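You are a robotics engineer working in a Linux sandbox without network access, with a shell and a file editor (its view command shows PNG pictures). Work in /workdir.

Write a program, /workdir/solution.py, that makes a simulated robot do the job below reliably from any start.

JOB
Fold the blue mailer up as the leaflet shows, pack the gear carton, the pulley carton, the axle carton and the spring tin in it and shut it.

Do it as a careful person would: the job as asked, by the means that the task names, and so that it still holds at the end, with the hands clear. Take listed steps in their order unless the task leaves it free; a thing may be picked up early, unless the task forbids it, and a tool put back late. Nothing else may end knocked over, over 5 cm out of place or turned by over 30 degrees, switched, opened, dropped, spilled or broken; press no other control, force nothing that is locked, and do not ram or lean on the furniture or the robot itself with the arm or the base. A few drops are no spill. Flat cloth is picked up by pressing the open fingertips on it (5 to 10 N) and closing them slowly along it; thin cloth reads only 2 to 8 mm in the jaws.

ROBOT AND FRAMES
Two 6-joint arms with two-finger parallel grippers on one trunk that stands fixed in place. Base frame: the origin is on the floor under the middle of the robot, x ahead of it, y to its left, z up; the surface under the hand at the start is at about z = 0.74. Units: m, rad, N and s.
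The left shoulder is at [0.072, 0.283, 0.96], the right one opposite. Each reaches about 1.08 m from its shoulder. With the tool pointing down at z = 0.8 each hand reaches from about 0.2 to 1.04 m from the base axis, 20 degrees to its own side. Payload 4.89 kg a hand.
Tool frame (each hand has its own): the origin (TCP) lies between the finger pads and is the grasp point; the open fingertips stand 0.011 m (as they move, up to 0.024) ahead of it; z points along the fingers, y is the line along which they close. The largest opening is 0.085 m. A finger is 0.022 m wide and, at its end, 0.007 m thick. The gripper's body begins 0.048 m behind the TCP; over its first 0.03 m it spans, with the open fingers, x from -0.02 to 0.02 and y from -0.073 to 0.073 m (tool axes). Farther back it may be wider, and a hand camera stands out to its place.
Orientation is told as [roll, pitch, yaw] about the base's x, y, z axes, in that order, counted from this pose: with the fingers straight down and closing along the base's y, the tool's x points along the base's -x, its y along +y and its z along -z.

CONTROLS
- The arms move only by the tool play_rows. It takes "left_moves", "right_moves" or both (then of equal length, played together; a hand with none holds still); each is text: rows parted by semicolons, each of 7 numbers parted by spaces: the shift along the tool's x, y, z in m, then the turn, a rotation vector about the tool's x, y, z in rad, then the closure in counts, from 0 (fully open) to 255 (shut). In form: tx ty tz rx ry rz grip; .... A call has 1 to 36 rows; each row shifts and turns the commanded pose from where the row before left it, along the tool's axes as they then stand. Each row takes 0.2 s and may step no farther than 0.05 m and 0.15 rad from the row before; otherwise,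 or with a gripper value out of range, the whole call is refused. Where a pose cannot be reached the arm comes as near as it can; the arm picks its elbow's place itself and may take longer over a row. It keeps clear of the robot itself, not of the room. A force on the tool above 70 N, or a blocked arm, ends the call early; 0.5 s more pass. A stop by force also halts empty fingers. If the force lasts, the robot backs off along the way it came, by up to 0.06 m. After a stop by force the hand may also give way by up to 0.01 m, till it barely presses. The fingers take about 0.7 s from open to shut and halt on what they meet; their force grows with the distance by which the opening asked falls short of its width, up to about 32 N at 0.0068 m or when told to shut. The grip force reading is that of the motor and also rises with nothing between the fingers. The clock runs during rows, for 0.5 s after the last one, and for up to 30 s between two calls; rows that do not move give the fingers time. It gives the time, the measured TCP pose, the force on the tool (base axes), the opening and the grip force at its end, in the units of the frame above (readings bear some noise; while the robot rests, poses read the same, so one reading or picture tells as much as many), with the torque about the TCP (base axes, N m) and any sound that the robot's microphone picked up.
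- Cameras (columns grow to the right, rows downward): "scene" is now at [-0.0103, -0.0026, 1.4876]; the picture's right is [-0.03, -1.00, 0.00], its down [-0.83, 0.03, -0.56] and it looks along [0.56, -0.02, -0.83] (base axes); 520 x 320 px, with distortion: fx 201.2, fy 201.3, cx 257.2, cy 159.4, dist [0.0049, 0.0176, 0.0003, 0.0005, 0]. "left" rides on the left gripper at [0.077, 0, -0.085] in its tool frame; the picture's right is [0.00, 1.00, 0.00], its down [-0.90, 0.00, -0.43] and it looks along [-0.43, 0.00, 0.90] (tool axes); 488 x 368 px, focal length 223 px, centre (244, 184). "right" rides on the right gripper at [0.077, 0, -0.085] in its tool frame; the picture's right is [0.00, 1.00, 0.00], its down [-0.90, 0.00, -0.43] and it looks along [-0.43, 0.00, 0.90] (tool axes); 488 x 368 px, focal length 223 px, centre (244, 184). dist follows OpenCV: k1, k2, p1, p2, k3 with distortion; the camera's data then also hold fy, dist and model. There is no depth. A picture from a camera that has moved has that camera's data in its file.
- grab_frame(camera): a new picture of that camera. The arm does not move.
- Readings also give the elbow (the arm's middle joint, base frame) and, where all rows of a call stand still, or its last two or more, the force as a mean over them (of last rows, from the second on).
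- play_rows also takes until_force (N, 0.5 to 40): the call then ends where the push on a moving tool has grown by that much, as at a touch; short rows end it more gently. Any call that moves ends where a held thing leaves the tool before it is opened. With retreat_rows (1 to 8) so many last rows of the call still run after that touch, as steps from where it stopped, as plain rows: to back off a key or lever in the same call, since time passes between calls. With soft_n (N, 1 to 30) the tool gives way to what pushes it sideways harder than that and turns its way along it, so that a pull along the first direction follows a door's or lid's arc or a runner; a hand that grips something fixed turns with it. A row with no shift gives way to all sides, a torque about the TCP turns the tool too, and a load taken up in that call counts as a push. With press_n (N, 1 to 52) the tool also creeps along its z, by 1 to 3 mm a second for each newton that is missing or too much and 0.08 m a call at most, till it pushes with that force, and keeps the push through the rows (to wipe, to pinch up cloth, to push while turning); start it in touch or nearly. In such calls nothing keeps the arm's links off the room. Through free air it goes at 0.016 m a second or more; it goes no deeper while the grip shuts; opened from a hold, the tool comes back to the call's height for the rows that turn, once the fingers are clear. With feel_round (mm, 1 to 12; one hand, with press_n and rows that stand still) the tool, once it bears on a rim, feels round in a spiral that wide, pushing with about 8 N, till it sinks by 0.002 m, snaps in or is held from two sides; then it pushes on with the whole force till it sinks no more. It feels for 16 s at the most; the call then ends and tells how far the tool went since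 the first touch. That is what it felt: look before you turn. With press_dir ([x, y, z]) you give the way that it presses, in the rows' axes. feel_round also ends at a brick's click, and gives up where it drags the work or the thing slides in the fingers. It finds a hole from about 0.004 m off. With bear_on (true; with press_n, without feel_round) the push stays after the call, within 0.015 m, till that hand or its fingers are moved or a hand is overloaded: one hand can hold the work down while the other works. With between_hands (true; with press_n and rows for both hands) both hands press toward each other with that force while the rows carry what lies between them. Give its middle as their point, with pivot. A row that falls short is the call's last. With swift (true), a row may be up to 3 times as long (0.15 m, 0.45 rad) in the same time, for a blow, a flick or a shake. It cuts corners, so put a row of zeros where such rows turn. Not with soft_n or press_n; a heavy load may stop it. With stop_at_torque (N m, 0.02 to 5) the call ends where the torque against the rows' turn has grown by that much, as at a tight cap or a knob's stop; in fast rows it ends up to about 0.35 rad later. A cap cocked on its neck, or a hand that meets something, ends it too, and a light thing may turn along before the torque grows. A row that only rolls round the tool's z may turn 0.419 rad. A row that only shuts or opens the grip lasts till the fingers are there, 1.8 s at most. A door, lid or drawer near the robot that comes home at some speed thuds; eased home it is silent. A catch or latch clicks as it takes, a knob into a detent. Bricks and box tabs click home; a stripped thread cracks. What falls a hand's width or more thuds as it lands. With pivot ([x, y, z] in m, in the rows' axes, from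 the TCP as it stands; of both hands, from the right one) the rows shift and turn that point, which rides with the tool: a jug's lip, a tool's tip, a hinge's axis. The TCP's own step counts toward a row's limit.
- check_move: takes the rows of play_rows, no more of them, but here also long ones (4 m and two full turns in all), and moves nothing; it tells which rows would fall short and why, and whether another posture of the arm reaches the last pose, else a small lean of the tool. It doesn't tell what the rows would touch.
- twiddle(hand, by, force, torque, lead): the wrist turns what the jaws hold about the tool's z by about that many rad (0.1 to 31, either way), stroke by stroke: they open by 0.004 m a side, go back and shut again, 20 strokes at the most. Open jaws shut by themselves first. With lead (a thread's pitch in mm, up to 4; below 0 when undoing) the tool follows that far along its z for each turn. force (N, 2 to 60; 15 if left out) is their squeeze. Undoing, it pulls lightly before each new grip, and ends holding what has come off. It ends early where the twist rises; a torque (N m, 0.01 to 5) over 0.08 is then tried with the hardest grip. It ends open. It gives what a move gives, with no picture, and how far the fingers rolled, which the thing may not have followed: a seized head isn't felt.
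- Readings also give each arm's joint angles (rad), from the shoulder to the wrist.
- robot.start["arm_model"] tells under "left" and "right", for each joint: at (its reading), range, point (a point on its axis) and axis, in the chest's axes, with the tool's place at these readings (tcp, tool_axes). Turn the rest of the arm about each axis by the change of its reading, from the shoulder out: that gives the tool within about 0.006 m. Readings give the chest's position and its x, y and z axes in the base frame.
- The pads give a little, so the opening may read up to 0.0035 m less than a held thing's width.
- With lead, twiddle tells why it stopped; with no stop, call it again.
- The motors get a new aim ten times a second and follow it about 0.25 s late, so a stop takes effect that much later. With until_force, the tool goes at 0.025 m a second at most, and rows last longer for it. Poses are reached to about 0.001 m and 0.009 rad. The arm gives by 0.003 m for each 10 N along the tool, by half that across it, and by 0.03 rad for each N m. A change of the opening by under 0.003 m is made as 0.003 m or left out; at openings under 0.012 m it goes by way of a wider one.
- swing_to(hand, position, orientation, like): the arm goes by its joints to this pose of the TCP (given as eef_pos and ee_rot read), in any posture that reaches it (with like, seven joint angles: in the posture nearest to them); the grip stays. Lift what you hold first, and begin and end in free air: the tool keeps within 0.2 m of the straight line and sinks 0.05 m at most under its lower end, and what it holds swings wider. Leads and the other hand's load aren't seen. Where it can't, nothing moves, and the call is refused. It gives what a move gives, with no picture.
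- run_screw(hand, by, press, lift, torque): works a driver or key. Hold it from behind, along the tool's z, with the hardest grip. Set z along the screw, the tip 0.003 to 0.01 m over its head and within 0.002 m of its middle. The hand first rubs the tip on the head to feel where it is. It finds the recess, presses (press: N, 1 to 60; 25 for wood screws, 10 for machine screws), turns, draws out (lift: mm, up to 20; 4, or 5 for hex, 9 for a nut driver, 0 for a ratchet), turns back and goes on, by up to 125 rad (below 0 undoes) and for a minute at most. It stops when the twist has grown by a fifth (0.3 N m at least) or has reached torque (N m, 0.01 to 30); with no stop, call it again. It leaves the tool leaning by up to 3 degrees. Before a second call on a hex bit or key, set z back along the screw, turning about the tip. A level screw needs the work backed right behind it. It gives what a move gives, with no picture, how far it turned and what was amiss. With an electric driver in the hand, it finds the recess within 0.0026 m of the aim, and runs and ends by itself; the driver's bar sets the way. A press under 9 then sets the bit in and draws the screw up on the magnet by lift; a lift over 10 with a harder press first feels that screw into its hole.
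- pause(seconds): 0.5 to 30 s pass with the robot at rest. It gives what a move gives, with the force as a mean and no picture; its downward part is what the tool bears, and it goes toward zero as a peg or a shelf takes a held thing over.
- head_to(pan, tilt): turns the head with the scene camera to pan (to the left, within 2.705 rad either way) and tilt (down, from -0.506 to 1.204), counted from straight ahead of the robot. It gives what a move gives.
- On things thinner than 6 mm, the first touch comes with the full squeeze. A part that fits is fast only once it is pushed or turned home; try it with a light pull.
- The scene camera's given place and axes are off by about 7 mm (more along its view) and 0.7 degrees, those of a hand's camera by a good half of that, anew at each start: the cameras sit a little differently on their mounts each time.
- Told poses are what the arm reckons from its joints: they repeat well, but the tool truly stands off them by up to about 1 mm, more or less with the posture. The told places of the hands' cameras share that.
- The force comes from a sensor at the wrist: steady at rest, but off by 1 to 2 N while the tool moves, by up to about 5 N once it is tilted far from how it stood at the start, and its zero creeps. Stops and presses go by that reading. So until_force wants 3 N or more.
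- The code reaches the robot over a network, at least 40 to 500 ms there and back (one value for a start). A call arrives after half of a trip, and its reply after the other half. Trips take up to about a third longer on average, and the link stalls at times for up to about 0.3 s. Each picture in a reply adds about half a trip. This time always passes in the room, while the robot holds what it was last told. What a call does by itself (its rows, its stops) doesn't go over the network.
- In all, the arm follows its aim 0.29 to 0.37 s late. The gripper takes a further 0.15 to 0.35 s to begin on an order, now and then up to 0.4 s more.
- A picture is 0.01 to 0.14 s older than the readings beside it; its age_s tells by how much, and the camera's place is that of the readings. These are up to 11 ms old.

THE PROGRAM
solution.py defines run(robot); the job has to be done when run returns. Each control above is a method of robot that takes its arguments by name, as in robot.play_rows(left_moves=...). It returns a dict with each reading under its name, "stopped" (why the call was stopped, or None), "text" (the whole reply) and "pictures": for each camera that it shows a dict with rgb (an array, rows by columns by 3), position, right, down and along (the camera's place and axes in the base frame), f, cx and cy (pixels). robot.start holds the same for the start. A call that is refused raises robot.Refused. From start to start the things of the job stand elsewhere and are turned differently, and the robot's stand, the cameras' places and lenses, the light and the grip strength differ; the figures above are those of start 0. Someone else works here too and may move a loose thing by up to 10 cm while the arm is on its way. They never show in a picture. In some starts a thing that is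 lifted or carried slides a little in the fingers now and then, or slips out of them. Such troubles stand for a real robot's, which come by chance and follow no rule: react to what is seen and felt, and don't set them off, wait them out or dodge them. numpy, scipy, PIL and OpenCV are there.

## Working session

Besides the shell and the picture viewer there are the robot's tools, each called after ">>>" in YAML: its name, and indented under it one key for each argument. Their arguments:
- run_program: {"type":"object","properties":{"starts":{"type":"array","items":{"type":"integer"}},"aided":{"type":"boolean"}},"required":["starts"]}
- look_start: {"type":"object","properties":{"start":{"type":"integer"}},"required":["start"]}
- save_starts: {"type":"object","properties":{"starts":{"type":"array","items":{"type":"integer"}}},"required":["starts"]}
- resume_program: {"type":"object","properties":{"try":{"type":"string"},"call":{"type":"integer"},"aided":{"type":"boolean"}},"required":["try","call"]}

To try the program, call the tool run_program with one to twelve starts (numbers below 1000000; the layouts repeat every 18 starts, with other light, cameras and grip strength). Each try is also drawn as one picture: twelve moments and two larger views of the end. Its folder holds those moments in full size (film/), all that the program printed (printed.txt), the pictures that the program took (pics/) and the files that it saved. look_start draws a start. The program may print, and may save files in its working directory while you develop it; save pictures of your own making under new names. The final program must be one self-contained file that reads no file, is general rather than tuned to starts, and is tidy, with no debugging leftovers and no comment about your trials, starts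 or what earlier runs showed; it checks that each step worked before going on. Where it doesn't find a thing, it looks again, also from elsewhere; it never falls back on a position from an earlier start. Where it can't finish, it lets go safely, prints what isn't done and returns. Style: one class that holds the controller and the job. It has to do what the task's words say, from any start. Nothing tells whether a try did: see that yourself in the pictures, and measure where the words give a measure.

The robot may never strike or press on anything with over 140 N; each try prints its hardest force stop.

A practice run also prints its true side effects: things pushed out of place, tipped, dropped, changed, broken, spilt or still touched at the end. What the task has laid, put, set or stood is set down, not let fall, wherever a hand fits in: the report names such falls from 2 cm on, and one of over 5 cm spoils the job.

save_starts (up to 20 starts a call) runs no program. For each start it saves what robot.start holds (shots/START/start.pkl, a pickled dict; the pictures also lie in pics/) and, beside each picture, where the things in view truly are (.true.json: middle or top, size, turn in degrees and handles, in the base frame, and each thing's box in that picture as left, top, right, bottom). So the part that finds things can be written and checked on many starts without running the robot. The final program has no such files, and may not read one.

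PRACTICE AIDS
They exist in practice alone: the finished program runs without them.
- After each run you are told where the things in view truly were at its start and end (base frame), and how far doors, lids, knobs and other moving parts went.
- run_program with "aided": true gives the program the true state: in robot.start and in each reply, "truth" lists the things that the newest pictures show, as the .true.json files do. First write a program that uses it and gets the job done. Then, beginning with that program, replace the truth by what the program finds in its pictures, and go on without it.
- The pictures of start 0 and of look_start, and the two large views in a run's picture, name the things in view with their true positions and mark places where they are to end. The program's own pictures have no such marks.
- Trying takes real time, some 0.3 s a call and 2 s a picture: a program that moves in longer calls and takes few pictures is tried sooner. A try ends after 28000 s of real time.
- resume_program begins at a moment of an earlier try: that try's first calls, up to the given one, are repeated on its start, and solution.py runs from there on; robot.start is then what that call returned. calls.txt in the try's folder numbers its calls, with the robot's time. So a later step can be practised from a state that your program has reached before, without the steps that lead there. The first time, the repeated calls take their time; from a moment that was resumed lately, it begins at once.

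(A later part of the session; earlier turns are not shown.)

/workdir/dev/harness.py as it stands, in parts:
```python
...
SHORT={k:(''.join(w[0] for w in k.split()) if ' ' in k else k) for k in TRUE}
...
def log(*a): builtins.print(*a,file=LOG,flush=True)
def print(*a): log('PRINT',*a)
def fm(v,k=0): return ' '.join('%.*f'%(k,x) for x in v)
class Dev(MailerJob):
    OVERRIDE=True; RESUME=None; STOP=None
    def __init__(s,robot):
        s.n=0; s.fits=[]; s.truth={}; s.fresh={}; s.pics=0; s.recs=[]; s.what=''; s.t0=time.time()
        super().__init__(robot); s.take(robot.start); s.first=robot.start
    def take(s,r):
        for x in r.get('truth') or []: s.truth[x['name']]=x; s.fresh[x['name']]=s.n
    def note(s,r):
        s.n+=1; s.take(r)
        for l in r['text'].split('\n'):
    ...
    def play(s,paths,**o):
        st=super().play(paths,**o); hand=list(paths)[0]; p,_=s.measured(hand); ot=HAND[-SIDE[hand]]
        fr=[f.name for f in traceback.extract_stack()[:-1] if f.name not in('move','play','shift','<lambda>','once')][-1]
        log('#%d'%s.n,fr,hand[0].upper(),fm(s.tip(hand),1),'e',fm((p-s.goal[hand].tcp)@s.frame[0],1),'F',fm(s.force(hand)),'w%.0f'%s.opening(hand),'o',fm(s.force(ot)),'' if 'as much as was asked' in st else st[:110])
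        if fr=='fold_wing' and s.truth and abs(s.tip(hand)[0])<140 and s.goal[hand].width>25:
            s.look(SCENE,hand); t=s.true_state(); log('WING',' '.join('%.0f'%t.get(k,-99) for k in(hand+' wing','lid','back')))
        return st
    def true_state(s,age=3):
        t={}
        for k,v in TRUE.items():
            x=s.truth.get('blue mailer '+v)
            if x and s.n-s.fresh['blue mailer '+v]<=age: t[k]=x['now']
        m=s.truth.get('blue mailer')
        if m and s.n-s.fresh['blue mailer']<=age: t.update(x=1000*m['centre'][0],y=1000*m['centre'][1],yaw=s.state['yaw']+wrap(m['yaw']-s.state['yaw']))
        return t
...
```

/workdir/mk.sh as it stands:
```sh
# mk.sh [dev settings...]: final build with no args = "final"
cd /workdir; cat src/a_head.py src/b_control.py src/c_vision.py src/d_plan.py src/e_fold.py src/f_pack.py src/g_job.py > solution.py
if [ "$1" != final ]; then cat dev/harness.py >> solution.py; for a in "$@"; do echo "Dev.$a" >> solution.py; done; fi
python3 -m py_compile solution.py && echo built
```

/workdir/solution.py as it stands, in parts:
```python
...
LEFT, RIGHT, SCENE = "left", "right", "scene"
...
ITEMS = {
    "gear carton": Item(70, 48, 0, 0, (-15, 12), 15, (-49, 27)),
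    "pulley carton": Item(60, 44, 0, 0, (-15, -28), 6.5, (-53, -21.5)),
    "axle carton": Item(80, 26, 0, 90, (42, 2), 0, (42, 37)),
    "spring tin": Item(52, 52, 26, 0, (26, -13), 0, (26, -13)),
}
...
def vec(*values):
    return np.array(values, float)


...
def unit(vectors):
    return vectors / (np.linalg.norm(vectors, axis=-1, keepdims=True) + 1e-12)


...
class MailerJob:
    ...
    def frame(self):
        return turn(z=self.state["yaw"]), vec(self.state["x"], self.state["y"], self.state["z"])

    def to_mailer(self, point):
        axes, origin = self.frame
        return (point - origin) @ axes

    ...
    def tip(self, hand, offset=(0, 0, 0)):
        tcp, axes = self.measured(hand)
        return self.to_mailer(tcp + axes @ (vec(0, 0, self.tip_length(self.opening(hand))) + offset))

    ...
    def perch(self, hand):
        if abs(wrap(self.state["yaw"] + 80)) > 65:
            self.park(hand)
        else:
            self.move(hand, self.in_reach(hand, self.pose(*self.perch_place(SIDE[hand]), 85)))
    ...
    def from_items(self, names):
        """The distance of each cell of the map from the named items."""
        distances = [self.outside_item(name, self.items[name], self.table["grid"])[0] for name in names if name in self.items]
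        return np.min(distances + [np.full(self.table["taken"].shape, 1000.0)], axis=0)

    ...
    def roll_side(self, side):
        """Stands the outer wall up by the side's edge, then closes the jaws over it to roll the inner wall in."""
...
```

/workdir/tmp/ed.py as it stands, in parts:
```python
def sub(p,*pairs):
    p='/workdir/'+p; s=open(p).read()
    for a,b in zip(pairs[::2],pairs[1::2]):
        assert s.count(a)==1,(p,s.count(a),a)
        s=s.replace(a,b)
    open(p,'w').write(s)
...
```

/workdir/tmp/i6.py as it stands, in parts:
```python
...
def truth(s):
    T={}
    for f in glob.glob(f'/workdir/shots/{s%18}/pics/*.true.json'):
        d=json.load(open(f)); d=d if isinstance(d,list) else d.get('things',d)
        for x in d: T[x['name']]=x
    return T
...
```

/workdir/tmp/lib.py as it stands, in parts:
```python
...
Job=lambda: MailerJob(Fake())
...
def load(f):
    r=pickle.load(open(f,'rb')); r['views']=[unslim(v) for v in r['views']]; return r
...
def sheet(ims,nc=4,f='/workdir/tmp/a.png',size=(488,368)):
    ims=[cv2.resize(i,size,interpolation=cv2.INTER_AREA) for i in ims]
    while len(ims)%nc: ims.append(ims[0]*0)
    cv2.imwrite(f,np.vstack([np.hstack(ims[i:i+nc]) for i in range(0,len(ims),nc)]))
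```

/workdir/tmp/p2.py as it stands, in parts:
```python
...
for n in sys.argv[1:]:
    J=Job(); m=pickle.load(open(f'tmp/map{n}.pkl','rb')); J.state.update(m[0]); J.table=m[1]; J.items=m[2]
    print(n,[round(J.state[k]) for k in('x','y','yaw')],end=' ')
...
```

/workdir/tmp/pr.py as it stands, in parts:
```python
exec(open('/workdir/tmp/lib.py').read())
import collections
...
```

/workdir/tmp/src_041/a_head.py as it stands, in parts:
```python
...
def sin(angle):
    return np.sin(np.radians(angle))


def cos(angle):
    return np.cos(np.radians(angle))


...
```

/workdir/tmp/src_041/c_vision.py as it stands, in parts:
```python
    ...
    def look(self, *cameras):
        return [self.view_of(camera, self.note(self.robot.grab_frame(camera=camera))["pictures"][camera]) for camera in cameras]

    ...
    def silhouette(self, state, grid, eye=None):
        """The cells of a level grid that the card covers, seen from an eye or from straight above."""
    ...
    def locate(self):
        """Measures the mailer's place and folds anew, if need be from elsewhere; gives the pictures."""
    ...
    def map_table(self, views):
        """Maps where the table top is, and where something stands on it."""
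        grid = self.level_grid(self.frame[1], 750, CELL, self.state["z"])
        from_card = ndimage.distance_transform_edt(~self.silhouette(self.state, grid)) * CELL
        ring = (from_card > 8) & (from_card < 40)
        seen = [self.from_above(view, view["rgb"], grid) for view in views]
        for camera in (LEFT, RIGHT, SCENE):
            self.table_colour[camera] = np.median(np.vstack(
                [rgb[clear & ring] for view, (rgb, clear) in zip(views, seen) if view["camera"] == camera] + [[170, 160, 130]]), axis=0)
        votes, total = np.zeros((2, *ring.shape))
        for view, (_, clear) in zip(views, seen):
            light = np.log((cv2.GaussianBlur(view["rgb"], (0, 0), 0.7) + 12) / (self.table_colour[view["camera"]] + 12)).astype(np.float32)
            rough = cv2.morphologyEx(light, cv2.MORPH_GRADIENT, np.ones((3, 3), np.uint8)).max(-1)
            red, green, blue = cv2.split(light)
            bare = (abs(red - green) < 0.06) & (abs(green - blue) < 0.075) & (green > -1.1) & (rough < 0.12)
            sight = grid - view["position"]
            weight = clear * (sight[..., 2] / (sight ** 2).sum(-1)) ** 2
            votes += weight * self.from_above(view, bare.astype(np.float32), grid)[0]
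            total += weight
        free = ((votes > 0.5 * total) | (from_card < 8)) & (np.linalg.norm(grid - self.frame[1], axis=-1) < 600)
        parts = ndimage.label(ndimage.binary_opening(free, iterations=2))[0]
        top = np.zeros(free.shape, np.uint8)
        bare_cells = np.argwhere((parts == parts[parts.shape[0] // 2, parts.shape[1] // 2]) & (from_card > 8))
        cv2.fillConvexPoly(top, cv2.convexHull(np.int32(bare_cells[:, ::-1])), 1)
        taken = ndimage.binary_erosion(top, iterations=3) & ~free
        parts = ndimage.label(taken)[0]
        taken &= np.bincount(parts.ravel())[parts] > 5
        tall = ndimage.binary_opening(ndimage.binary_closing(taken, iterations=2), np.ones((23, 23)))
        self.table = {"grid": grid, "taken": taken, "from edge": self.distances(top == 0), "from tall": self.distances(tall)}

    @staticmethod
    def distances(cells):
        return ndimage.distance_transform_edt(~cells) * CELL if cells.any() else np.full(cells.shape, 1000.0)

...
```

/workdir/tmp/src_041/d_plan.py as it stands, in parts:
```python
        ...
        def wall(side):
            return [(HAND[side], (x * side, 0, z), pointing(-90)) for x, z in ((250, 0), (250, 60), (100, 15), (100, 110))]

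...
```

```bash
cd /workdir; python3 - <<'E'
exec(open('tmp/ed.py').read())
sub('src/c_vision.py','''        tall = ndimage.binary_opening(ndimage.binary_closing(taken, iterations=2), np.ones((23, 23)))
        self.table = {"grid": grid, "taken": taken, "from edge": self.distances(top == 0), "from tall": self.distances(tall)}
''','''        self.table = {"grid": grid, "taken": taken, "from edge": self.distances(top == 0), "from tall": self.distances(self.tall(grid, taken))}

    def tall(self, grid, taken):
        """What hides a large patch of the table counts as tall, like the leaflet; so does the wall behind it."""
        parts = ndimage.label(ndimage.binary_opening(ndimage.binary_closing(taken, iterations=2), iterations=5))[0]
        tall = (parts > 0) & (np.bincount(parts.ravel())[parts] > 850)
        if not tall.any():
            return tall
        offsets = grid - self.frame[1]
        distance = np.linalg.norm(offsets, axis=-1)
        foot = offsets[tall & (distance < distance[tall].min() + 12)].mean(0)
        return tall | ((offsets - foot) @ unit(foot) > 100)
''')
sub('dev/harness.py','''        if fr=='fold_wing' and s.truth and abs(s.tip(hand)[0])<140 and s.goal[hand].width>25:
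            s.look(SCENE,hand); t=s.true_state(); log('WING',' '.join('%.0f'%t.get(k,-99) for k in(hand+' wing','lid','back')))
''','''        if fr in s.WATCH and s.truth and abs(s.tip(hand)[0])<140:
            s.look(SCENE,LEFT,RIGHT); t=s.true_state(); m=s.truth['blue mailer']
            log('  T',' '.join('%s=%.0f'%(SHORT.get(k,k),v) for k,v in t.items() if not k.startswith(ot)),'z%.0f'%(1000*m['centre'][2]),'tilt',m.get('tilt'),
                'iw',fm(s.to_mailer(1000*vec(*s.truth.get(f'blue mailer {hand} inner wall',m)['centre']))),'ow',fm(s.to_mailer(1000*vec(*s.truth.get(f'blue mailer {hand} outer wall',m)['centre']))))
''','OVERRIDE=True; RESUME=None; STOP=None','OVERRIDE=False; RESUME=None; STOP=None; WATCH=()')
exec(open('tmp/lib.py').read())
ims=[]
for n in range(18,36):
    st,T,items,tc=pickle.load(open(f'tmp/map{n}.pkl','rb')); J=Job(); J.state=st; J.table=T; J.items=items; g=T['grid']
    T['from tall']=J.distances(J.tall(g,T['taken'])); pickle.dump((st,T,items,tc),open(f'tmp/map{n}.pkl','wb'))
    im=np.zeros((*g.shape[:2],3),np.uint8); im[T['from edge']>0]=(150,190,200); im[T['taken']]=(0,0,200); im[T['from tall']==0]=(200,0,200); im[J.silhouette(st,g)]=(200,90,30); im[J.from_items(ITEMS)<0]=(0,160,0)
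    im=np.ascontiguousarray(im.transpose(1,0,2)[::-1,::-1]); cv2.putText(im,str(n%18),(5,20),0,.6,(255,255,255)); ims.append(im)
sheet(ims,6,size=(201,201))
E
cat > dev/exp_roll.py <<'E'

def run(robot):
    J=Dev(robot); d,n=EXP[round(1000*robot.start['time']/1000)>550]
    c=pickle.load(open(f'/workdir/runs/{d}/ck10.pkl','rb')); robot.start.update(c['start'])
    for k in('table','items','table_colour'): setattr(J,k,c[k])
    J.state=pickle.load(open(f'/workdir/runs/{d}/trk{n:04d}.pkl','rb'))['after']; J.holds={LEFT:30}; J.stage='right side'; J.n=n
    J.goal[RIGHT]=J.goal[RIGHT]._replace(width=85); J.goal[LEFT]=J.goal[LEFT]._replace(width=0); Dev.WATCH=('roll_side',); J.look(SCENE,LEFT,RIGHT)
    try: BODY(J)
    except RuntimeError as e: log('ERR',e)
    J.look(SCENE,LEFT,RIGHT); log('END',{SHORT.get(k,k):round(v) for k,v in J.true_state().items()})
EXP={True:('041_start57',298),False:('041_start70',246)}
def BODY(J):
    J.roll_side(1); J.perch(RIGHT); J.locate()
E
cat src/[a-g]_*.py dev/harness.py dev/exp_roll.py > solution.py; grep -E "^(298|246) " runs/041_start57/calls.txt runs/041_start70/calls.txt
```

```text
runs/041_start57/calls.txt:246 537.5 s play_rows
runs/041_start57/calls.txt:298 638.5 s grab_frame
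runs/041_start70/calls.txt:246 460.0 s grab_frame
runs/041_start70/calls.txt:298 555.0 s grab_frame
```

View /workdir/tmp/a.png

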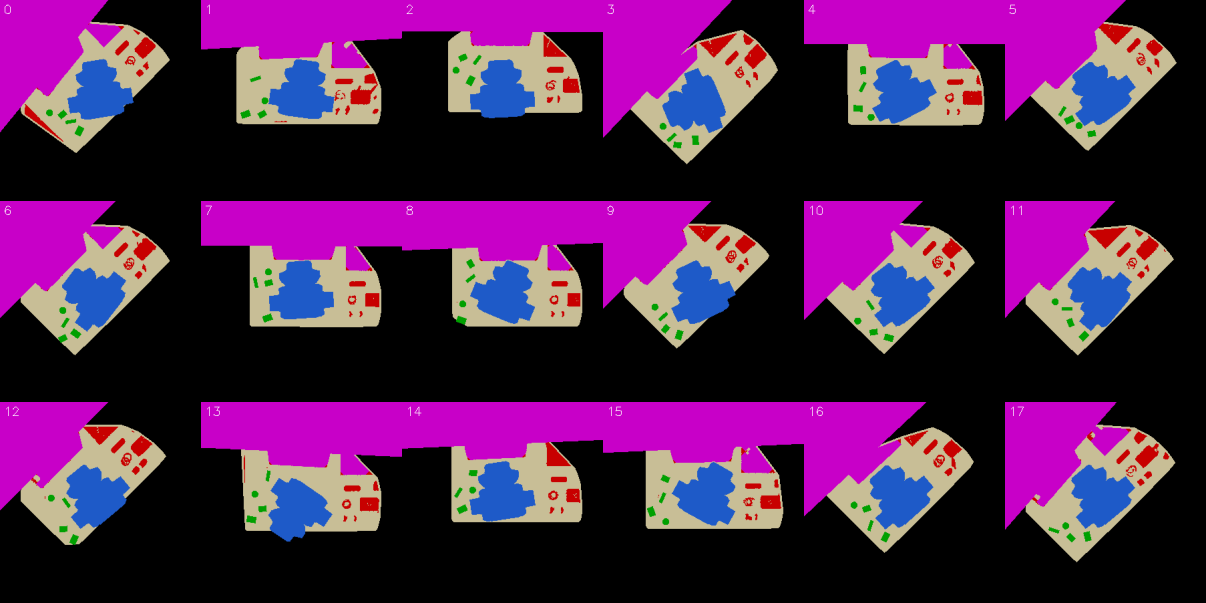

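>>> resume_program:
  try: "041_start57"
  call: 298
  aided: true

```text
start 57: the program ran to its end; ended at 685 s after 34 calls; force stops 0; side effects: mailer front is still touched; mailer right side is still touched; mailer right roll is still touched; mailer right inner is still touched; picture: runs/043_start57/film.png
truly, at the start (base frame, m): blue mailer middle [0.668, -0.099, 0.741], turned 22.0 degrees; gear carton middle [0.365, -0.037, 0.749], turned -176.0 degrees; blue mailer inside top [0.666, -0.096, 0.743], turned 22.0 degrees; pulley carton middle [0.336, 0.098, 0.749], turned 85.0 degrees; axle carton middle [0.393, 0.141, 0.748], turned -47.0 degrees; spring tin middle [0.476, 0.205, 0.749], turned -178.0 degrees; blue mailer tuck flap middle [0.564, 0.153, 0.741], turned to -0.0 degrees (shut 90.0, open 0.0); blue mailer left outer wall middle [0.538, -0.152, 0.741], turned to 0.0 degrees (shut 90.0, open 0.0); blue mailer left wall top middle [0.506, -0.165, 0.741], turned to 0.0 degrees (shut 90.0, open 0.0); blue mailer left inner wall middle [0.474, -0.178, 0.741], turned to 0.0 degrees (shut 90.0, open 0.0); blue mailer left front ear middle [0.58, -0.234, 0.741], turned to -0.0 degrees (shut 90.0, open 0.0); blue mailer left back ear middle [0.51, -0.065, 0.741], turned to 0.0 degrees (shut 90.0, open 0.0); blue mailer lid middle [0.598, 0.071, 0.741], turned to -0.0 degrees (shut 90.0, open 0.0); blue mailer front wall middle [0.703, -0.185, 0.741], turned to 0.0 degrees (shut 90.0, open 0.0); blue mailer back wall middle [0.632, -0.013, 0.741], turned to -0.0 degrees (shut 90.0, open 0.0); blue mailer left lid wing middle [0.486, 0.027, 0.741], turned to 0.0 degrees (shut 90.0, open 0.0)
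truly, at the end (base frame, m): blue mailer middle [0.571, -0.157, 0.741], turned -57.0 degrees; gear carton middle [0.317, -0.021, 0.749], turned -177.0 degrees; blue mailer inside top [0.574, -0.155, 0.743], turned -57.0 degrees; pulley carton middle [0.336, 0.098, 0.749], turned 85.0 degrees; axle carton middle [0.393, 0.141, 0.748], turned -47.0 degrees; spring tin middle [0.476, 0.205, 0.749], turned -178.0 degrees; blue mailer right wall top middle [0.627, -0.244, 0.804], turned to 89.0 degrees (shut 90.0, open 0.0); blue mailer right inner wall middle [0.609, -0.216, 0.797], turned to 14.0 degrees (shut 90.0, open 0.0); blue mailer right outer wall middle [0.63, -0.248, 0.773], turned to 91.0 degrees (shut 90.0, open 0.0); blue mailer front wall middle [0.519, -0.191, 0.773], turned to 89.5 degrees (shut 90.0, open 0.0); blue mailer right front ear middle [0.593, -0.257, 0.772], turned to 109.2 degrees (shut 90.0, open 0.0); blue mailer left wall top middle [0.513, -0.069, 0.804], turned to 93.6 degrees (shut 90.0, open 0.0); blue mailer left inner wall middle [0.515, -0.072, 0.773], turned to 85.7 degrees (shut 90.0, open 0.0); blue mailer left outer wall middle [0.511, -0.066, 0.773], turned to 89.6 degrees (shut 90.0, open 0.0); blue mailer right lid wing middle [0.696, -0.219, 0.865], turned to -0.7 degrees (shut 90.0, open 0.0); blue mailer back wall middle [0.623, -0.123, 0.773], turned to 88.0 degrees (shut 90.0, open 0.0)
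truly, parts that move: blue mailer tuck flap turns from 90 (shut) to 0 (open) degrees: -0 at the start, -0 to 0.3 on the way, 0.2 at the end; blue mailer left outer wall turns from 90 (shut) to 0 (open) degrees: 0 at the start, -3.9 to 90.4 on the way, 89.6 at the end; blue mailer left wall top turns from 90 (shut) to 0 (open) degrees: 0 at the start, -1.6 to 99.3 on the way, 93.6 at the end; blue mailer left inner wall turns from 90 (shut) to 0 (open) degrees: 0 at the start, 0 to 98.7 on the way, 85.7 at the end; blue mailer left front ear turns from 90 (shut) to 0 (open) degrees: -0 at the start, -45.3 to 153.1 on the way, 89.5 at the end; blue mailer left back ear turns from 90 (shut) to 0 (open) degrees: 0 at the start, -38.2 to 147.2 on the way, 89.5 at the end; blue mailer lid turns from 90 (shut) to 0 (open) degrees: -0 at the start, -25.6 to 31 on the way, -4.9 at the end; blue mailer front wall turns from 90 (shut) to 0 (open) degrees: 0 at the start, 0 to 152.8 on the way, 89.5 at the end
```

>>> resume_program:
  try: "041_start70"
  call: 246
  aided: true

```text
start 70: the program ran to its end; ended at 547 s after 106 calls; force stops 0; side effects: mailer front is still touched; picture: runs/044_start70/film.png
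truly, at the start (base frame, m): blue mailer middle [0.605, -0.155, 0.741], turned -49.0 degrees; gear carton middle [0.35, -0.013, 0.749], turned -25.0 degrees; blue mailer inside top [0.608, -0.152, 0.743], turned -49.0 degrees; pulley carton middle [0.559, 0.129, 0.749], turned 110.0 degrees; axle carton middle [0.434, 0.101, 0.748], turned -19.0 degrees; spring tin middle [0.587, 0.222, 0.749], turned -103.0 degrees; blue mailer front wall middle [0.536, -0.216, 0.741], turned to 0.0 degrees (shut 90.0, open 0.0); blue mailer left back ear middle [0.587, 0.005, 0.741], turned to 0.0 degrees (shut 90.0, open 0.0); blue mailer left lid wing middle [0.665, 0.058, 0.741], turned to 0.0 degrees (shut 90.0, open 0.0); blue mailer left inner wall middle [0.467, 0.002, 0.741], turned to 0.0 degrees (shut 90.0, open 0.0); blue mailer left front ear middle [0.449, -0.116, 0.741], turned to -0.0 degrees (shut 90.0, open 0.0); blue mailer right front ear middle [0.624, -0.315, 0.741], turned to -0.0 degrees (shut 90.0, open 0.0); blue mailer left wall top middle [0.49, -0.023, 0.741], turned to 0.0 degrees (shut 90.0, open 0.0); blue mailer left outer wall middle [0.513, -0.05, 0.741], turned to 0.0 degrees (shut 90.0, open 0.0); blue mailer right outer wall middle [0.698, -0.26, 0.741], turned to 0.0 degrees (shut 90.0, open 0.0); blue mailer right wall top middle [0.721, -0.286, 0.741], turned to 0.0 degrees (shut 90.0, open 0.0)
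truly, at the end (base frame, m): blue mailer middle [0.571, -0.151, 0.742], turned -58.0 degrees; gear carton middle [0.35, -0.013, 0.749], turned -25.0 degrees; blue mailer inside top [0.575, -0.149, 0.743], turned -58.0 degrees; pulley carton middle [0.559, 0.129, 0.749], turned 110.0 degrees; axle carton middle [0.452, 0.152, 0.748], turned -18.0 degrees; spring tin middle [0.587, 0.222, 0.749], turned -103.0 degrees; blue mailer front wall middle [0.519, -0.184, 0.773], turned to 90.0 degrees (shut 90.0, open 0.0); blue mailer left inner wall middle [0.518, -0.065, 0.773], turned to 86.7 degrees (shut 90.0, open 0.0); blue mailer left outer wall middle [0.514, -0.059, 0.773], turned to 89.6 degrees (shut 90.0, open 0.0); blue mailer left wall top middle [0.516, -0.062, 0.804], turned to 92.7 degrees (shut 90.0, open 0.0); blue mailer back wall middle [0.624, -0.118, 0.773], turned to 88.4 degrees (shut 90.0, open 0.0); blue mailer right front ear middle [0.598, -0.259, 0.772], turned to 88.2 degrees (shut 90.0, open 0.0); blue mailer lid middle [0.628, -0.116, 0.864], turned to -1.6 degrees (shut 90.0, open 0.0); blue mailer left lid wing middle [0.564, -0.014, 0.865], turned to 0.1 degrees (shut 90.0, open 0.0); blue mailer right inner wall middle [0.632, -0.25, 0.807], turned to 52.4 degrees (shut 90.0, open 0.0); blue mailer right lid wing middle [0.692, -0.218, 0.865], turned to -0.5 degrees (shut 90.0, open 0.0)
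truly, parts that move: blue mailer front wall turns from 90 (shut) to 0 (open) degrees: 0 at the start, 0 to 153.8 on the way, 90 at the end; blue mailer left back ear turns from 90 (shut) to 0 (open) degrees: 0 at the start, -37.5 to 149.1 on the way, 89.5 at the end; blue mailer left lid wing turns from 90 (shut) to 0 (open) degrees: 0 at the start, -0.9 to 6.3 on the way, 0.1 at the end; blue mailer left inner wall turns from 90 (shut) to 0 (open) degrees: 0 at the start, 0 to 108.7 on the way, 86.7 at the end; blue mailer left front ear turns from 90 (shut) to 0 (open) degrees: -0 at the start, -48.8 to 150.9 on the way, 89.5 at the end; blue mailer right front ear turns from 90 (shut) to 0 (open) degrees: -0 at the start, -48.8 to 150.7 on the way, 88.2 at the end; blue mailer left wall top turns from 90 (shut) to 0 (open) degrees: 0 at the start, -1.5 to 99.3 on the way, 92.7 at the end; blue mailer left outer wall turns from 90 (shut) to 0 (open) degrees: 0 at the start, -1.8 to 90.4 on the way, 89.6 at the end
```

```bash
cd /workdir; for d in runs/043* runs/044*; do echo "## $d"; cut -c1-200 $d/log.txt; done
```

```text
## runs/043_start57
#302 roll_side R 260.3 0.2 129.9 e -0.1 0.2 -0.1 F -0 -0 -0 w0 o -6 -3 30 
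#303 land R 250.1 0.4 25.0 e -0.3 0.3 -0.0 F -0 0 0 w0 o -7 -2 31 
#304 touch_down R 250.2 0.8 -0.5 e -0.1 0.7 6.5 F -1 -1 3 w0 o -3 -2 30 
#305 feel_edge R 246.8 0.7 -0.5 e 1.3 0.7 0.5 F 5 0 1 w0 o -3 -2 30 
#306 feel_edge R 246.5 0.7 -0.5 e 1.6 0.7 0.5 F 7 0 0 w0 o -3 -2 30 
#307 roll_side R 220.4 0.8 56.6 e 0.5 0.7 0.3 F 4 1 1 w0 o -2 -2 29 
#309 roll_side R 252.8 0.7 3.5 e 0.3 0.7 -0.5 F -0 0 0 w0 o -3 -2 29 
#310 roll_side R 69.1 0.9 82.5 e -0.0 0.9 0.3 F 1 0 0 w0 o -2 -2 30 
  T front=90 lid=-5 rfe=90 rbe=90 row=90 rr=57 riw=14 rw=-1 x=571 y=-157 yaw=-57 z742 tilt 0 iw 74 1 78 ow 109 0 33
#314 roll_side R 87.5 1.0 83.6 e -1.4 1.0 -0.5 F -1 0 1 w70 o -1 -0 28 
  T front=90 lid=-5 rfe=90 row=90 rr=63 riw=13 rw=-1 x=571 y=-158 yaw=-57 z742 tilt 0 iw 74 1 75 ow 110 0 33
#318 roll_side R 81.4 0.7 69.4 e -0.9 0.7 -0.0 F 1 1 1 w65 o -1 -0 28 
  T front=90 lid=-5 rfe=90 row=90 rr=74 riw=14 rw=-1 x=571 y=-158 yaw=-57 z742 tilt 0 iw 72 0 67 ow 110 1 33
#322 roll_side R 83.5 1.3 61.4 e 1.5 1.2 6.1 F 4 -3 14 w64 o -1 1 29 
  T front=90 back=88 rfe=91 row=90 rr=84 riw=12 rw=-1 x=571 y=-158 yaw=-57 z741 tilt 0 iw 72 0 62 ow 110 1 33
#326 roll_side R 91.9 1.7 57.4 e 8.4 1.6 16.0 F 21 -6 34 w58 o -2 -3 28 
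  T front=90 back=88 rfe=109 row=91 rr=89 riw=14 rw=-1 x=571 y=-157 yaw=-57 z741 tilt 0 iw 71 1 57 ow 110 1 33
ERR the right inner wall jams
END {'front': 90, 'back': 88, 'low': 90, 'lr': 94, 'liw': 86, 'rfe': 109, 'row': 91, 'rr': 89, 'riw': 14, 'rw': -1, 'x': 571, 'y': -157, 'yaw': -57}
## runs/044_start70
#250 roll_side R 260.9 -0.5 130.7 e 0.4 -0.6 0.7 F -1 -1 -0 w0 o -2 -2 25 
#251 land R 251.2 0.0 25.8 e 0.7 -0.0 0.8 F -0 -0 -0 w0 o -2 -1 26 
#252 touch_down R 251.3 -0.2 -0.2 e 0.7 -0.3 6.8 F -1 -1 -0 w0 o -1 -0 24 
#253 feel_edge R 246.7 -0.3 -0.6 e 1.1 -0.4 0.1 F 1 -0 1 w0 o -1 -0 24 
#254 feel_edge R 246.0 -0.4 -0.6 e 2.2 -0.5 0.1 F 3 0 1 w0 o -1 -0 25 
#255 feel_edge R 245.4 -0.5 -0.3 e 2.4 -0.6 0.4 F 5 -1 1 w0 o -1 -0 25 
#256 roll_side R 221.1 -0.5 57.1 e 2.0 -0.6 0.5 F 3 -0 1 w0 o -1 -0 24 
#258 roll_side R 253.5 -0.2 3.3 e 1.0 -0.3 -0.7 F -1 -1 -0 w0 o -2 -0 24 
#259 roll_side R 69.6 -0.1 82.0 e 0.4 -0.2 -0.3 F -0 0 1 w0 o -1 -0 24 
  T front=90 lid=-2 rfe=89 rbe=90 row=87 rr=59 riw=16 rw=-1 x=571 y=-151 yaw=-58 z742 tilt 0 iw 76 -1 78 ow 110 -2 33
#263 roll_side R 88.7 -0.4 82.7 e -0.2 -0.5 -1.2 F -1 -0 1 w70 o -1 -0 23 
  T front=90 lid=-2 rfe=90 row=89 rr=62 riw=15 rw=-1 x=571 y=-151 yaw=-58 z742 tilt 0 iw 74 -1 75 ow 109 -1 33
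#267 roll_side R 82.4 -0.2 67.9 e -0.1 -0.2 -1.4 F 0 -0 1 w65 o -1 -0 23 
  T front=90 rfe=90 row=90 rr=74 riw=15 rw=-1 x=571 y=-151 yaw=-58 z742 tilt 0 iw 71 -2 67 ow 109 -1 33
#271 roll_side R 81.9 0.4 53.7 e 0.2 0.4 -1.2 F 0 -0 1 w62 o -1 -0 23 
  T front=90 back=88 rfe=90 row=90 rr=88 riw=15 rw=-1 x=571 y=-151 yaw=-58 z742 tilt 0 iw 71 -1 58 ow 109 -1 33
#275 roll_side R 83.0 0.4 40.4 e 0.3 0.3 -0.3 F 1 -0 2 w54 o -1 -0 23 
  T front=90 back=88 rfe=90 row=90 rr=99 riw=18 rw=-1 x=571 y=-151 yaw=-58 z742 tilt 0 iw 74 -1 49 ow 109 -1 33
#279 roll_side R 87.5 0.2 38.6 e 1.5 0.1 7.7 F -3 -1 0 w49 o -1 -1 23 stopped in row 4 (right hand): the held thing left the tool; the commanded pose is now the measured one
  T front=90 back=88 lid=-2 rfe=90 row=90 rr=99 riw=25 rw=-1 x=571 y=-151 yaw=-58 z742 tilt 0 iw 76 -1 46 ow 109 -1 33
#283 roll_side R 87.2 0.4 30.5 e 1.4 0.4 -0.4 F -1 -0 1 w48 o -2 -1 24 
  T front=90 back=88 lid=-2 rfe=90 row=90 rr=100 riw=31 rw=-1 x=571 y=-151 yaw=-58 z742 tilt 0 iw 78 -2 43 ow 109 -1 33
#287 roll_side R 90.3 0.6 24.1 e 0.5 0.6 1.3 F -1 -1 2 w41 o -1 -0 22 stopped in row 5 (right hand): the held thing left the tool; the commanded pose is now the measured one
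  T front=90 back=88 lid=-2 rfe=90 row=90 rr=99 riw=42 x=571 y=-151 yaw=-58 z742 tilt 0 iw 82 -1 39 ow 109 -1 33
#291 roll_side R 89.6 0.5 23.6 e -0.2 0.5 0.8 F -0 -0 2 w41 o -1 -0 22 
  T front=90 back=88 lid=-2 rfe=90 row=90 rr=100 riw=41 x=571 y=-151 yaw=-58 z742 tilt 0 iw 82 -1 39 ow 109 -1 33
#295 roll_side R 92.1 0.3 19.2 e -0.5 0.3 0.3 F -0 -1 2 w36 o -1 0 22 stopped in row 6 (right hand): the held thing left the tool; the commanded pose is now the measured one
  T front=90 back=88 lid=-2 rfe=90 row=90 rr=99 riw=49 rw=-1 x=571 y=-151 yaw=-58 z742 tilt 0 iw 85 -1 37 ow 109 -1 33
#299 roll_side R 92.1 0.5 19.0 e -0.5 0.5 0.1 F -1 -2 1 w36 o -1 -0 22 
  T front=90 back=88 lid=-2 rfe=90 row=90 rr=99 riw=49 rw=-1 x=571 y=-151 yaw=-58 z742 tilt 0 iw 85 -1 37 ow 109 -1 33
#303 roll_side R 95.7 0.2 16.0 e 0.3 0.2 0.1 F -1 -1 1 w29 o -1 -0 23 stopped in row 6 (right hand): the held thing left the tool; the commanded pose is now the measured one
  T front=90 back=88 lid=-2 rfe=90 row=90 rr=99 riw=58 rw=-1 x=571 y=-151 yaw=-58 z742 tilt 0 iw 90 -1 35 ow 109 -1 33
#307 roll_side R 95.6 0.2 16.1 e 0.0 0.2 0.2 F -0 -0 -1 w29 o -1 -1 22 
  T front=90 back=88 lid=-2 rfe=90 row=90 rr=99 riw=58 rw=-1 x=571 y=-151 yaw=-58 z742 tilt 0 iw 90 -2 35 ow 109 -1 33
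#311 roll_side R 97.6 0.5 16.2 e -1.1 0.6 0.5 F -3 1 2 w26 o -1 -0 22 
  T front=90 back=88 lid=-2 rfe=90 row=89 rr=98 riw=63 rw=-1 x=571 y=-151 yaw=-58 z741 tilt 0 iw 93 -1 34 ow 109 -1 33
#315 roll_side R 98.9 0.4 16.4 e -2.0 0.4 0.6 F -6 0 3 w23 o 0 -0 22 
  T front=90 back=88 lid=-2 rfe=90 row=89 rr=90 riw=74 rw=-1 x=571 y=-151 yaw=-58 z742 tilt 0 iw 94 -1 35 ow 109 -1 33
#319 roll_side R 100.9 0.3 16.7 e -2.5 0.2 1.1 F -7 0 4 w20 o 1 0 22 
  T front=90 back=88 lid=-2 rfe=90 row=89 rr=81 riw=87 rw=-1 x=571 y=-151 yaw=-58 z741 tilt 0 iw 97 -2 35 ow 110 -2 33
#323 roll_side R 101.5 0.2 16.7 e -2.7 0.1 1.3 F -8 -0 5 w19 o 1 0 20 
  T front=90 back=88 lid=-2 rfe=90 row=89 rr=79 riw=90 rw=-1 x=571 y=-151 yaw=-58 z741 tilt 0 iw 97 -2 35 ow 110 -2 33
#327 roll_side R 104.3 0.0 14.0 e -0.1 0.0 -0.0 F -1 1 -1 w30 o 2 -1 22 
  T front=90 back=88 lid=-2 rfe=90 row=89 rr=80 riw=86 rw=-1 x=571 y=-151 yaw=-58 z742 tilt 0 iw 96 -1 36 ow 110 -2 33
#331 roll_side R 104.6 -0.0 110.1 e 0.1 0.0 0.1 F -0 -0 -1 w30 o 2 -1 21 
  T front=90 lid=-2 rfe=88 rbe=89 row=52 rr=59 riw=52 rw=-0 x=571 y=-151 yaw=-58 z742 tilt 0 iw 116 -2 66 ow 129 -2 27
#335 roll_side R 100.3 0.3 76.3 e -0.7 0.4 0.3 F -0 -0 -0 w0 o 1 -1 22 
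  T front=90 rfe=88 rbe=89 row=52 rr=59 riw=52 rw=-0 x=571 y=-151 yaw=-58 z742 tilt 0 iw 116 -2 66 ow 129 -2 27
#339 touch_down R 100.4 0.6 66.8 e -0.6 0.7 15.8 F -0 -0 0 w0 o 2 -1 21 
#340 roll_side R 101.0 0.7 65.4 e -0.0 0.7 9.1 F -2 -5 23 w0 o 3 0 20 
  T front=90 rfe=88 rbe=88 row=51 rr=58 riw=62 rw=-0 x=571 y=-151 yaw=-58 z741 tilt 0 iw 116 -2 62 ow 129 -2 26
#344 rise R 100.5 0.2 109.8 e -0.5 -0.4 -10.2 F -1 -1 -1 w0 o 1 -1 21 
#345 rise R 100.7 0.3 120.6 e 0.2 0.1 0.6 F -0 -0 -1 w0 o 2 -1 20 
#346 perch R 170.5 -69.8 199.5 e 0.5 0.2 -0.4 F -1 -1 0 w85 o 1 -1 21 
TRK #349 0.6s sh0.61 @ 572 -150 -58 err 0.7 1.2 0.3 front=90 back=88(-2) lfe=91? lbe=90 low=90 lr=93 liw=87 rfe=88(+4) rbe=91? row=52? rr=45? riw=52(-9)  
END {'front': 90, 'back': 88, 'lid': -2, 'low': 90, 'lr': 93, 'liw': 87, 'lw': 0, 'rfe': 88, 'riw': 52, 'rw': 0, 'x': 571, 'y': -151, 'yaw': -58}
```

```bash
cd /workdir
ls runs/043_start57/pics/*.png | tail -18 | xargs -n1 basename | tr '\n' ' '; python3 - <<'E'
import cv2,glob,numpy as np
fs=sorted(glob.glob('runs/043_start57/pics/*_right.png'))[-5:-1]; fl=sorted(glob.glob('runs/043_start57/pics/*_scene.png'))[-3:-1]
def g(f):
    im=cv2.imread(f).astype(np.float32); im=np.uint8(255*(im/255)**0.6)
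    if 'scene' in f: im=im[100:230,180:352]
    return cv2.resize(im,(780,588),interpolation=cv2.INTER_CUBIC)
ims=[g(f) for f in fs+fl]
cv2.imwrite('tmp/a.png',np.vstack([np.hstack(ims[i:i+2]) for i in (0,2,4)]))
E
```

```text
357_scene.png 358_left.png 359_right.png 361_scene.png 362_left.png 363_right.png 365_scene.png 366_left.png 367_right.png 369_scene.png 370_left.png 371_right.png 373_scene.png 374_left.png 375_right.png 376_scene.png 377_left.png 378_right.png 
```

View /workdir/tmp/a.png

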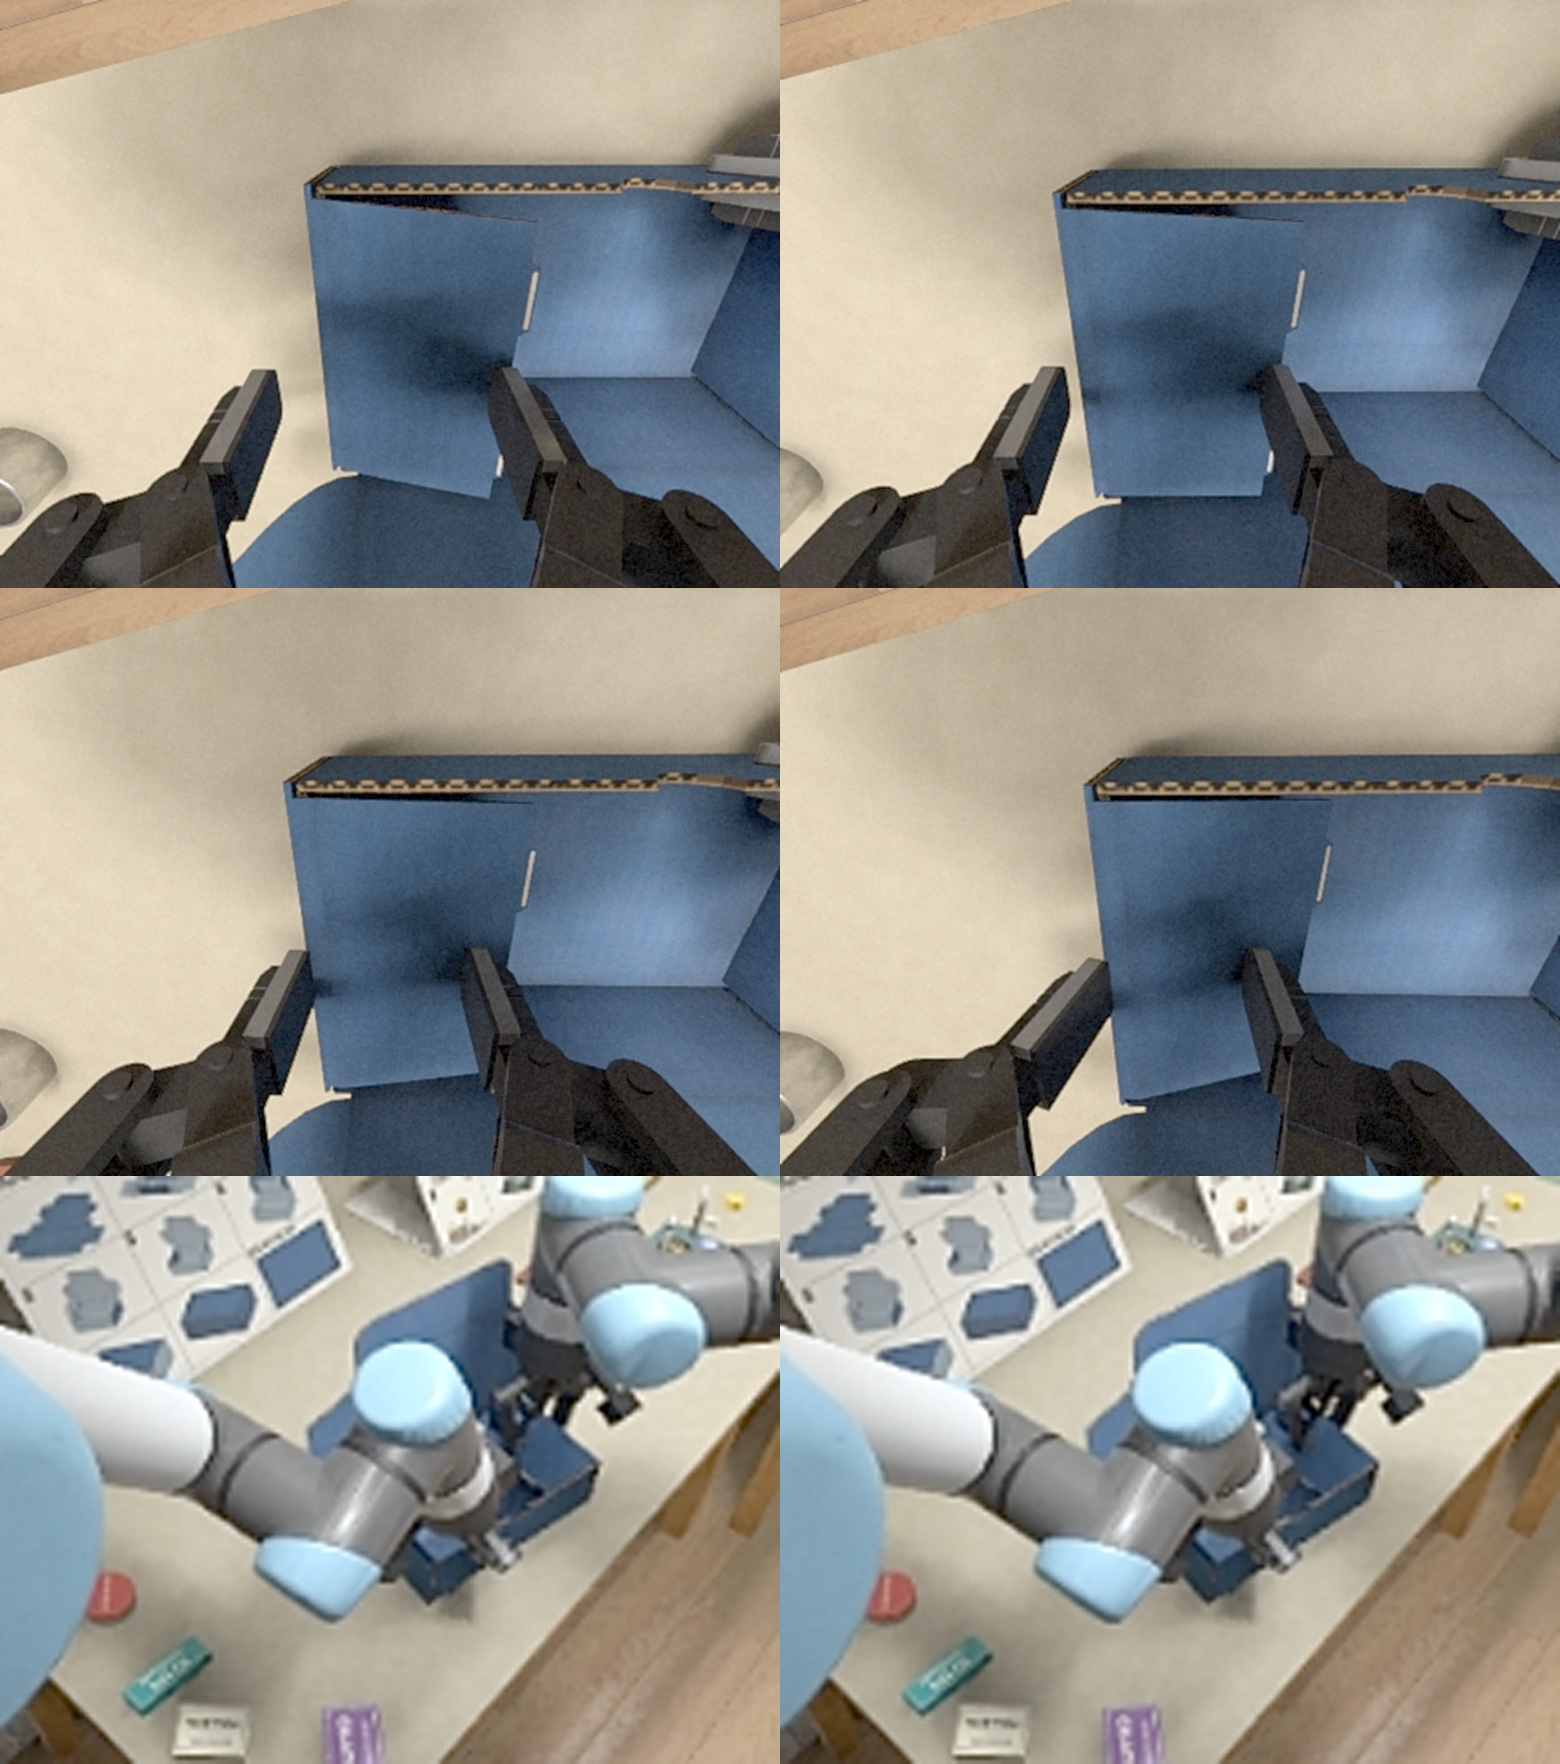

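```bash
cd /workdir; python3 - <<'E'
import glob,re,numpy as np
for d in sorted(glob.glob('runs/04[01]_*')):
    L=open(d+'/log.txt').read().split('\n'); trk=None
    for i,l in enumerate(L):
        if l.startswith('TRK'): trk=l
        if ' feel_edge ' in l and ' roll_side ' in L[i+1]:
            p=l.split(); x=float(p[3]); t=trk.split(); k=t.index('@'); yaw=np.radians(float(t[k+3])); ex,ey=float(t[k+5]),float(t[k+6])
            side=np.sign(x); em=-(ex*np.cos(yaw)+ey*np.sin(yaw))*side
            ws=[]; 
            for m in L[i+1:i+40]:
                if 'touch_down' in m: break
                if ' roll_side ' in m: ws.append(m)
            last=ws[-4].split() if len(ws)>12 else ws[-1].split()
            w=[m.split()[14] for m in ws if len(m.split())>14][-8:-3]
            print(d[5:],p[2],'edge %.1f F %s true offset %.1f'%(abs(x)-5.5,p[11],em),w,last[10:14], 'grip')
E
```

```text
040_start54 L edge 238.9 F -6 true offset -0.4 ['w30', 'w25', 'w21', 'w17', 'w9'] ['F', '-2', '-1', '4'] grip
040_start54 R edge 238.5 F 5 true offset -0.9 ['w30', 'w26', 'w21', 'w16', 'w9'] ['F', '2', '-0', '4'] grip
040_start67 L edge 238.4 F -4 true offset -1.0 ['w30', 'w25', 'w22', 'w17', 'w9'] ['F', '0', '-1', '4'] grip
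040_start67 R edge 239.6 F 6 true offset 0.6 ['w30', 'w26', 'w22', 'w18', 'w9'] ['F', '1', '-1', '6'] grip
041_start56 L edge 239.5 F -6 true offset 1.2 ['w29', 'w25', 'w23', 'w18', 'w9'] ['F', '-3', '1', '8'] grip
041_start56 R edge 237.6 F 6 true offset -1.5 ['w30', 'w26', 'w22', 'w18', 'w9'] ['F', '2', '-2', '8'] grip
041_start57 L edge 238.4 F -5 true offset -1.2 ['w18', 'w18', 'w11', 'w11', 'w10'] ['F', '0', '-0', '0'] grip
041_start57 R edge 241.0 F 6 true offset 0.7 ['w65', 'w63', 'w58', 'w0', 'w0'] ['F', '0', '-1', '2'] grip
041_start58 L edge 239.1 F -6 true offset -0.1 ['w24', 'w20', 'w12', 'w12', 'w9'] ['F', '0', '-0', '0'] grip
041_start58 R edge 238.7 F 6 true offset -0.4 ['w29', 'w25', 'w20', 'w13', 'w9'] ['F', '1', '-1', '3'] grip
041_start62 L edge 239.6 F -6 true offset -0.1 ['w30', 'w25', 'w21', 'w16', 'w9'] ['F', '-3', '0', '4'] grip
041_start62 R edge 238.5 F 7 true offset -0.9 ['w30', 'w25', 'w20', 'w15', 'w9'] ['F', '2', '-0', '6'] grip
041_start63 L edge 239.5 F -6 true offset 0.9 ['w30', 'w26', 'w22', 'w16', 'w9'] ['F', '-2', '-1', '7'] grip
041_start63 R edge 237.5 F 7 true offset -1.8 ['w30', 'w26', 'w22', 'w17', 'w9'] ['F', '-1', '0', '6'] grip
041_start69 L edge 238.1 F -7 true offset -0.6 ['w24', 'w20', 'w16', 'w12', 'w9'] ['F', '1', '-0', '1'] grip
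041_start69 R edge 240.0 F 8 true offset 0.6 ['w28', 'w25', 'w22', 'w16', 'w9'] ['F', '6', '1', '5'] grip
041_start70 L edge 237.6 F -6 true offset -1.3 ['w30', 'w25', 'w22', 'w17', 'w9'] ['F', '-1', '0', '5'] grip
041_start70 R edge 240.0 F 5 true offset 0.4 ['w29', 'w25', 'w23', 'w21', 'w19'] ['F', '-7', '0', '4'] grip
041_start71 L edge 238.8 F -8 true offset -0.4 ['w30', 'w25', 'w22', 'w17', 'w9'] ['F', '-3', '0', '5'] grip
041_start71 R edge 239.2 F 7 true offset 1.4 ['w29', 'w26', 'w23', 'w18', 'w9'] ['F', '5', '-0', '5'] grip
```

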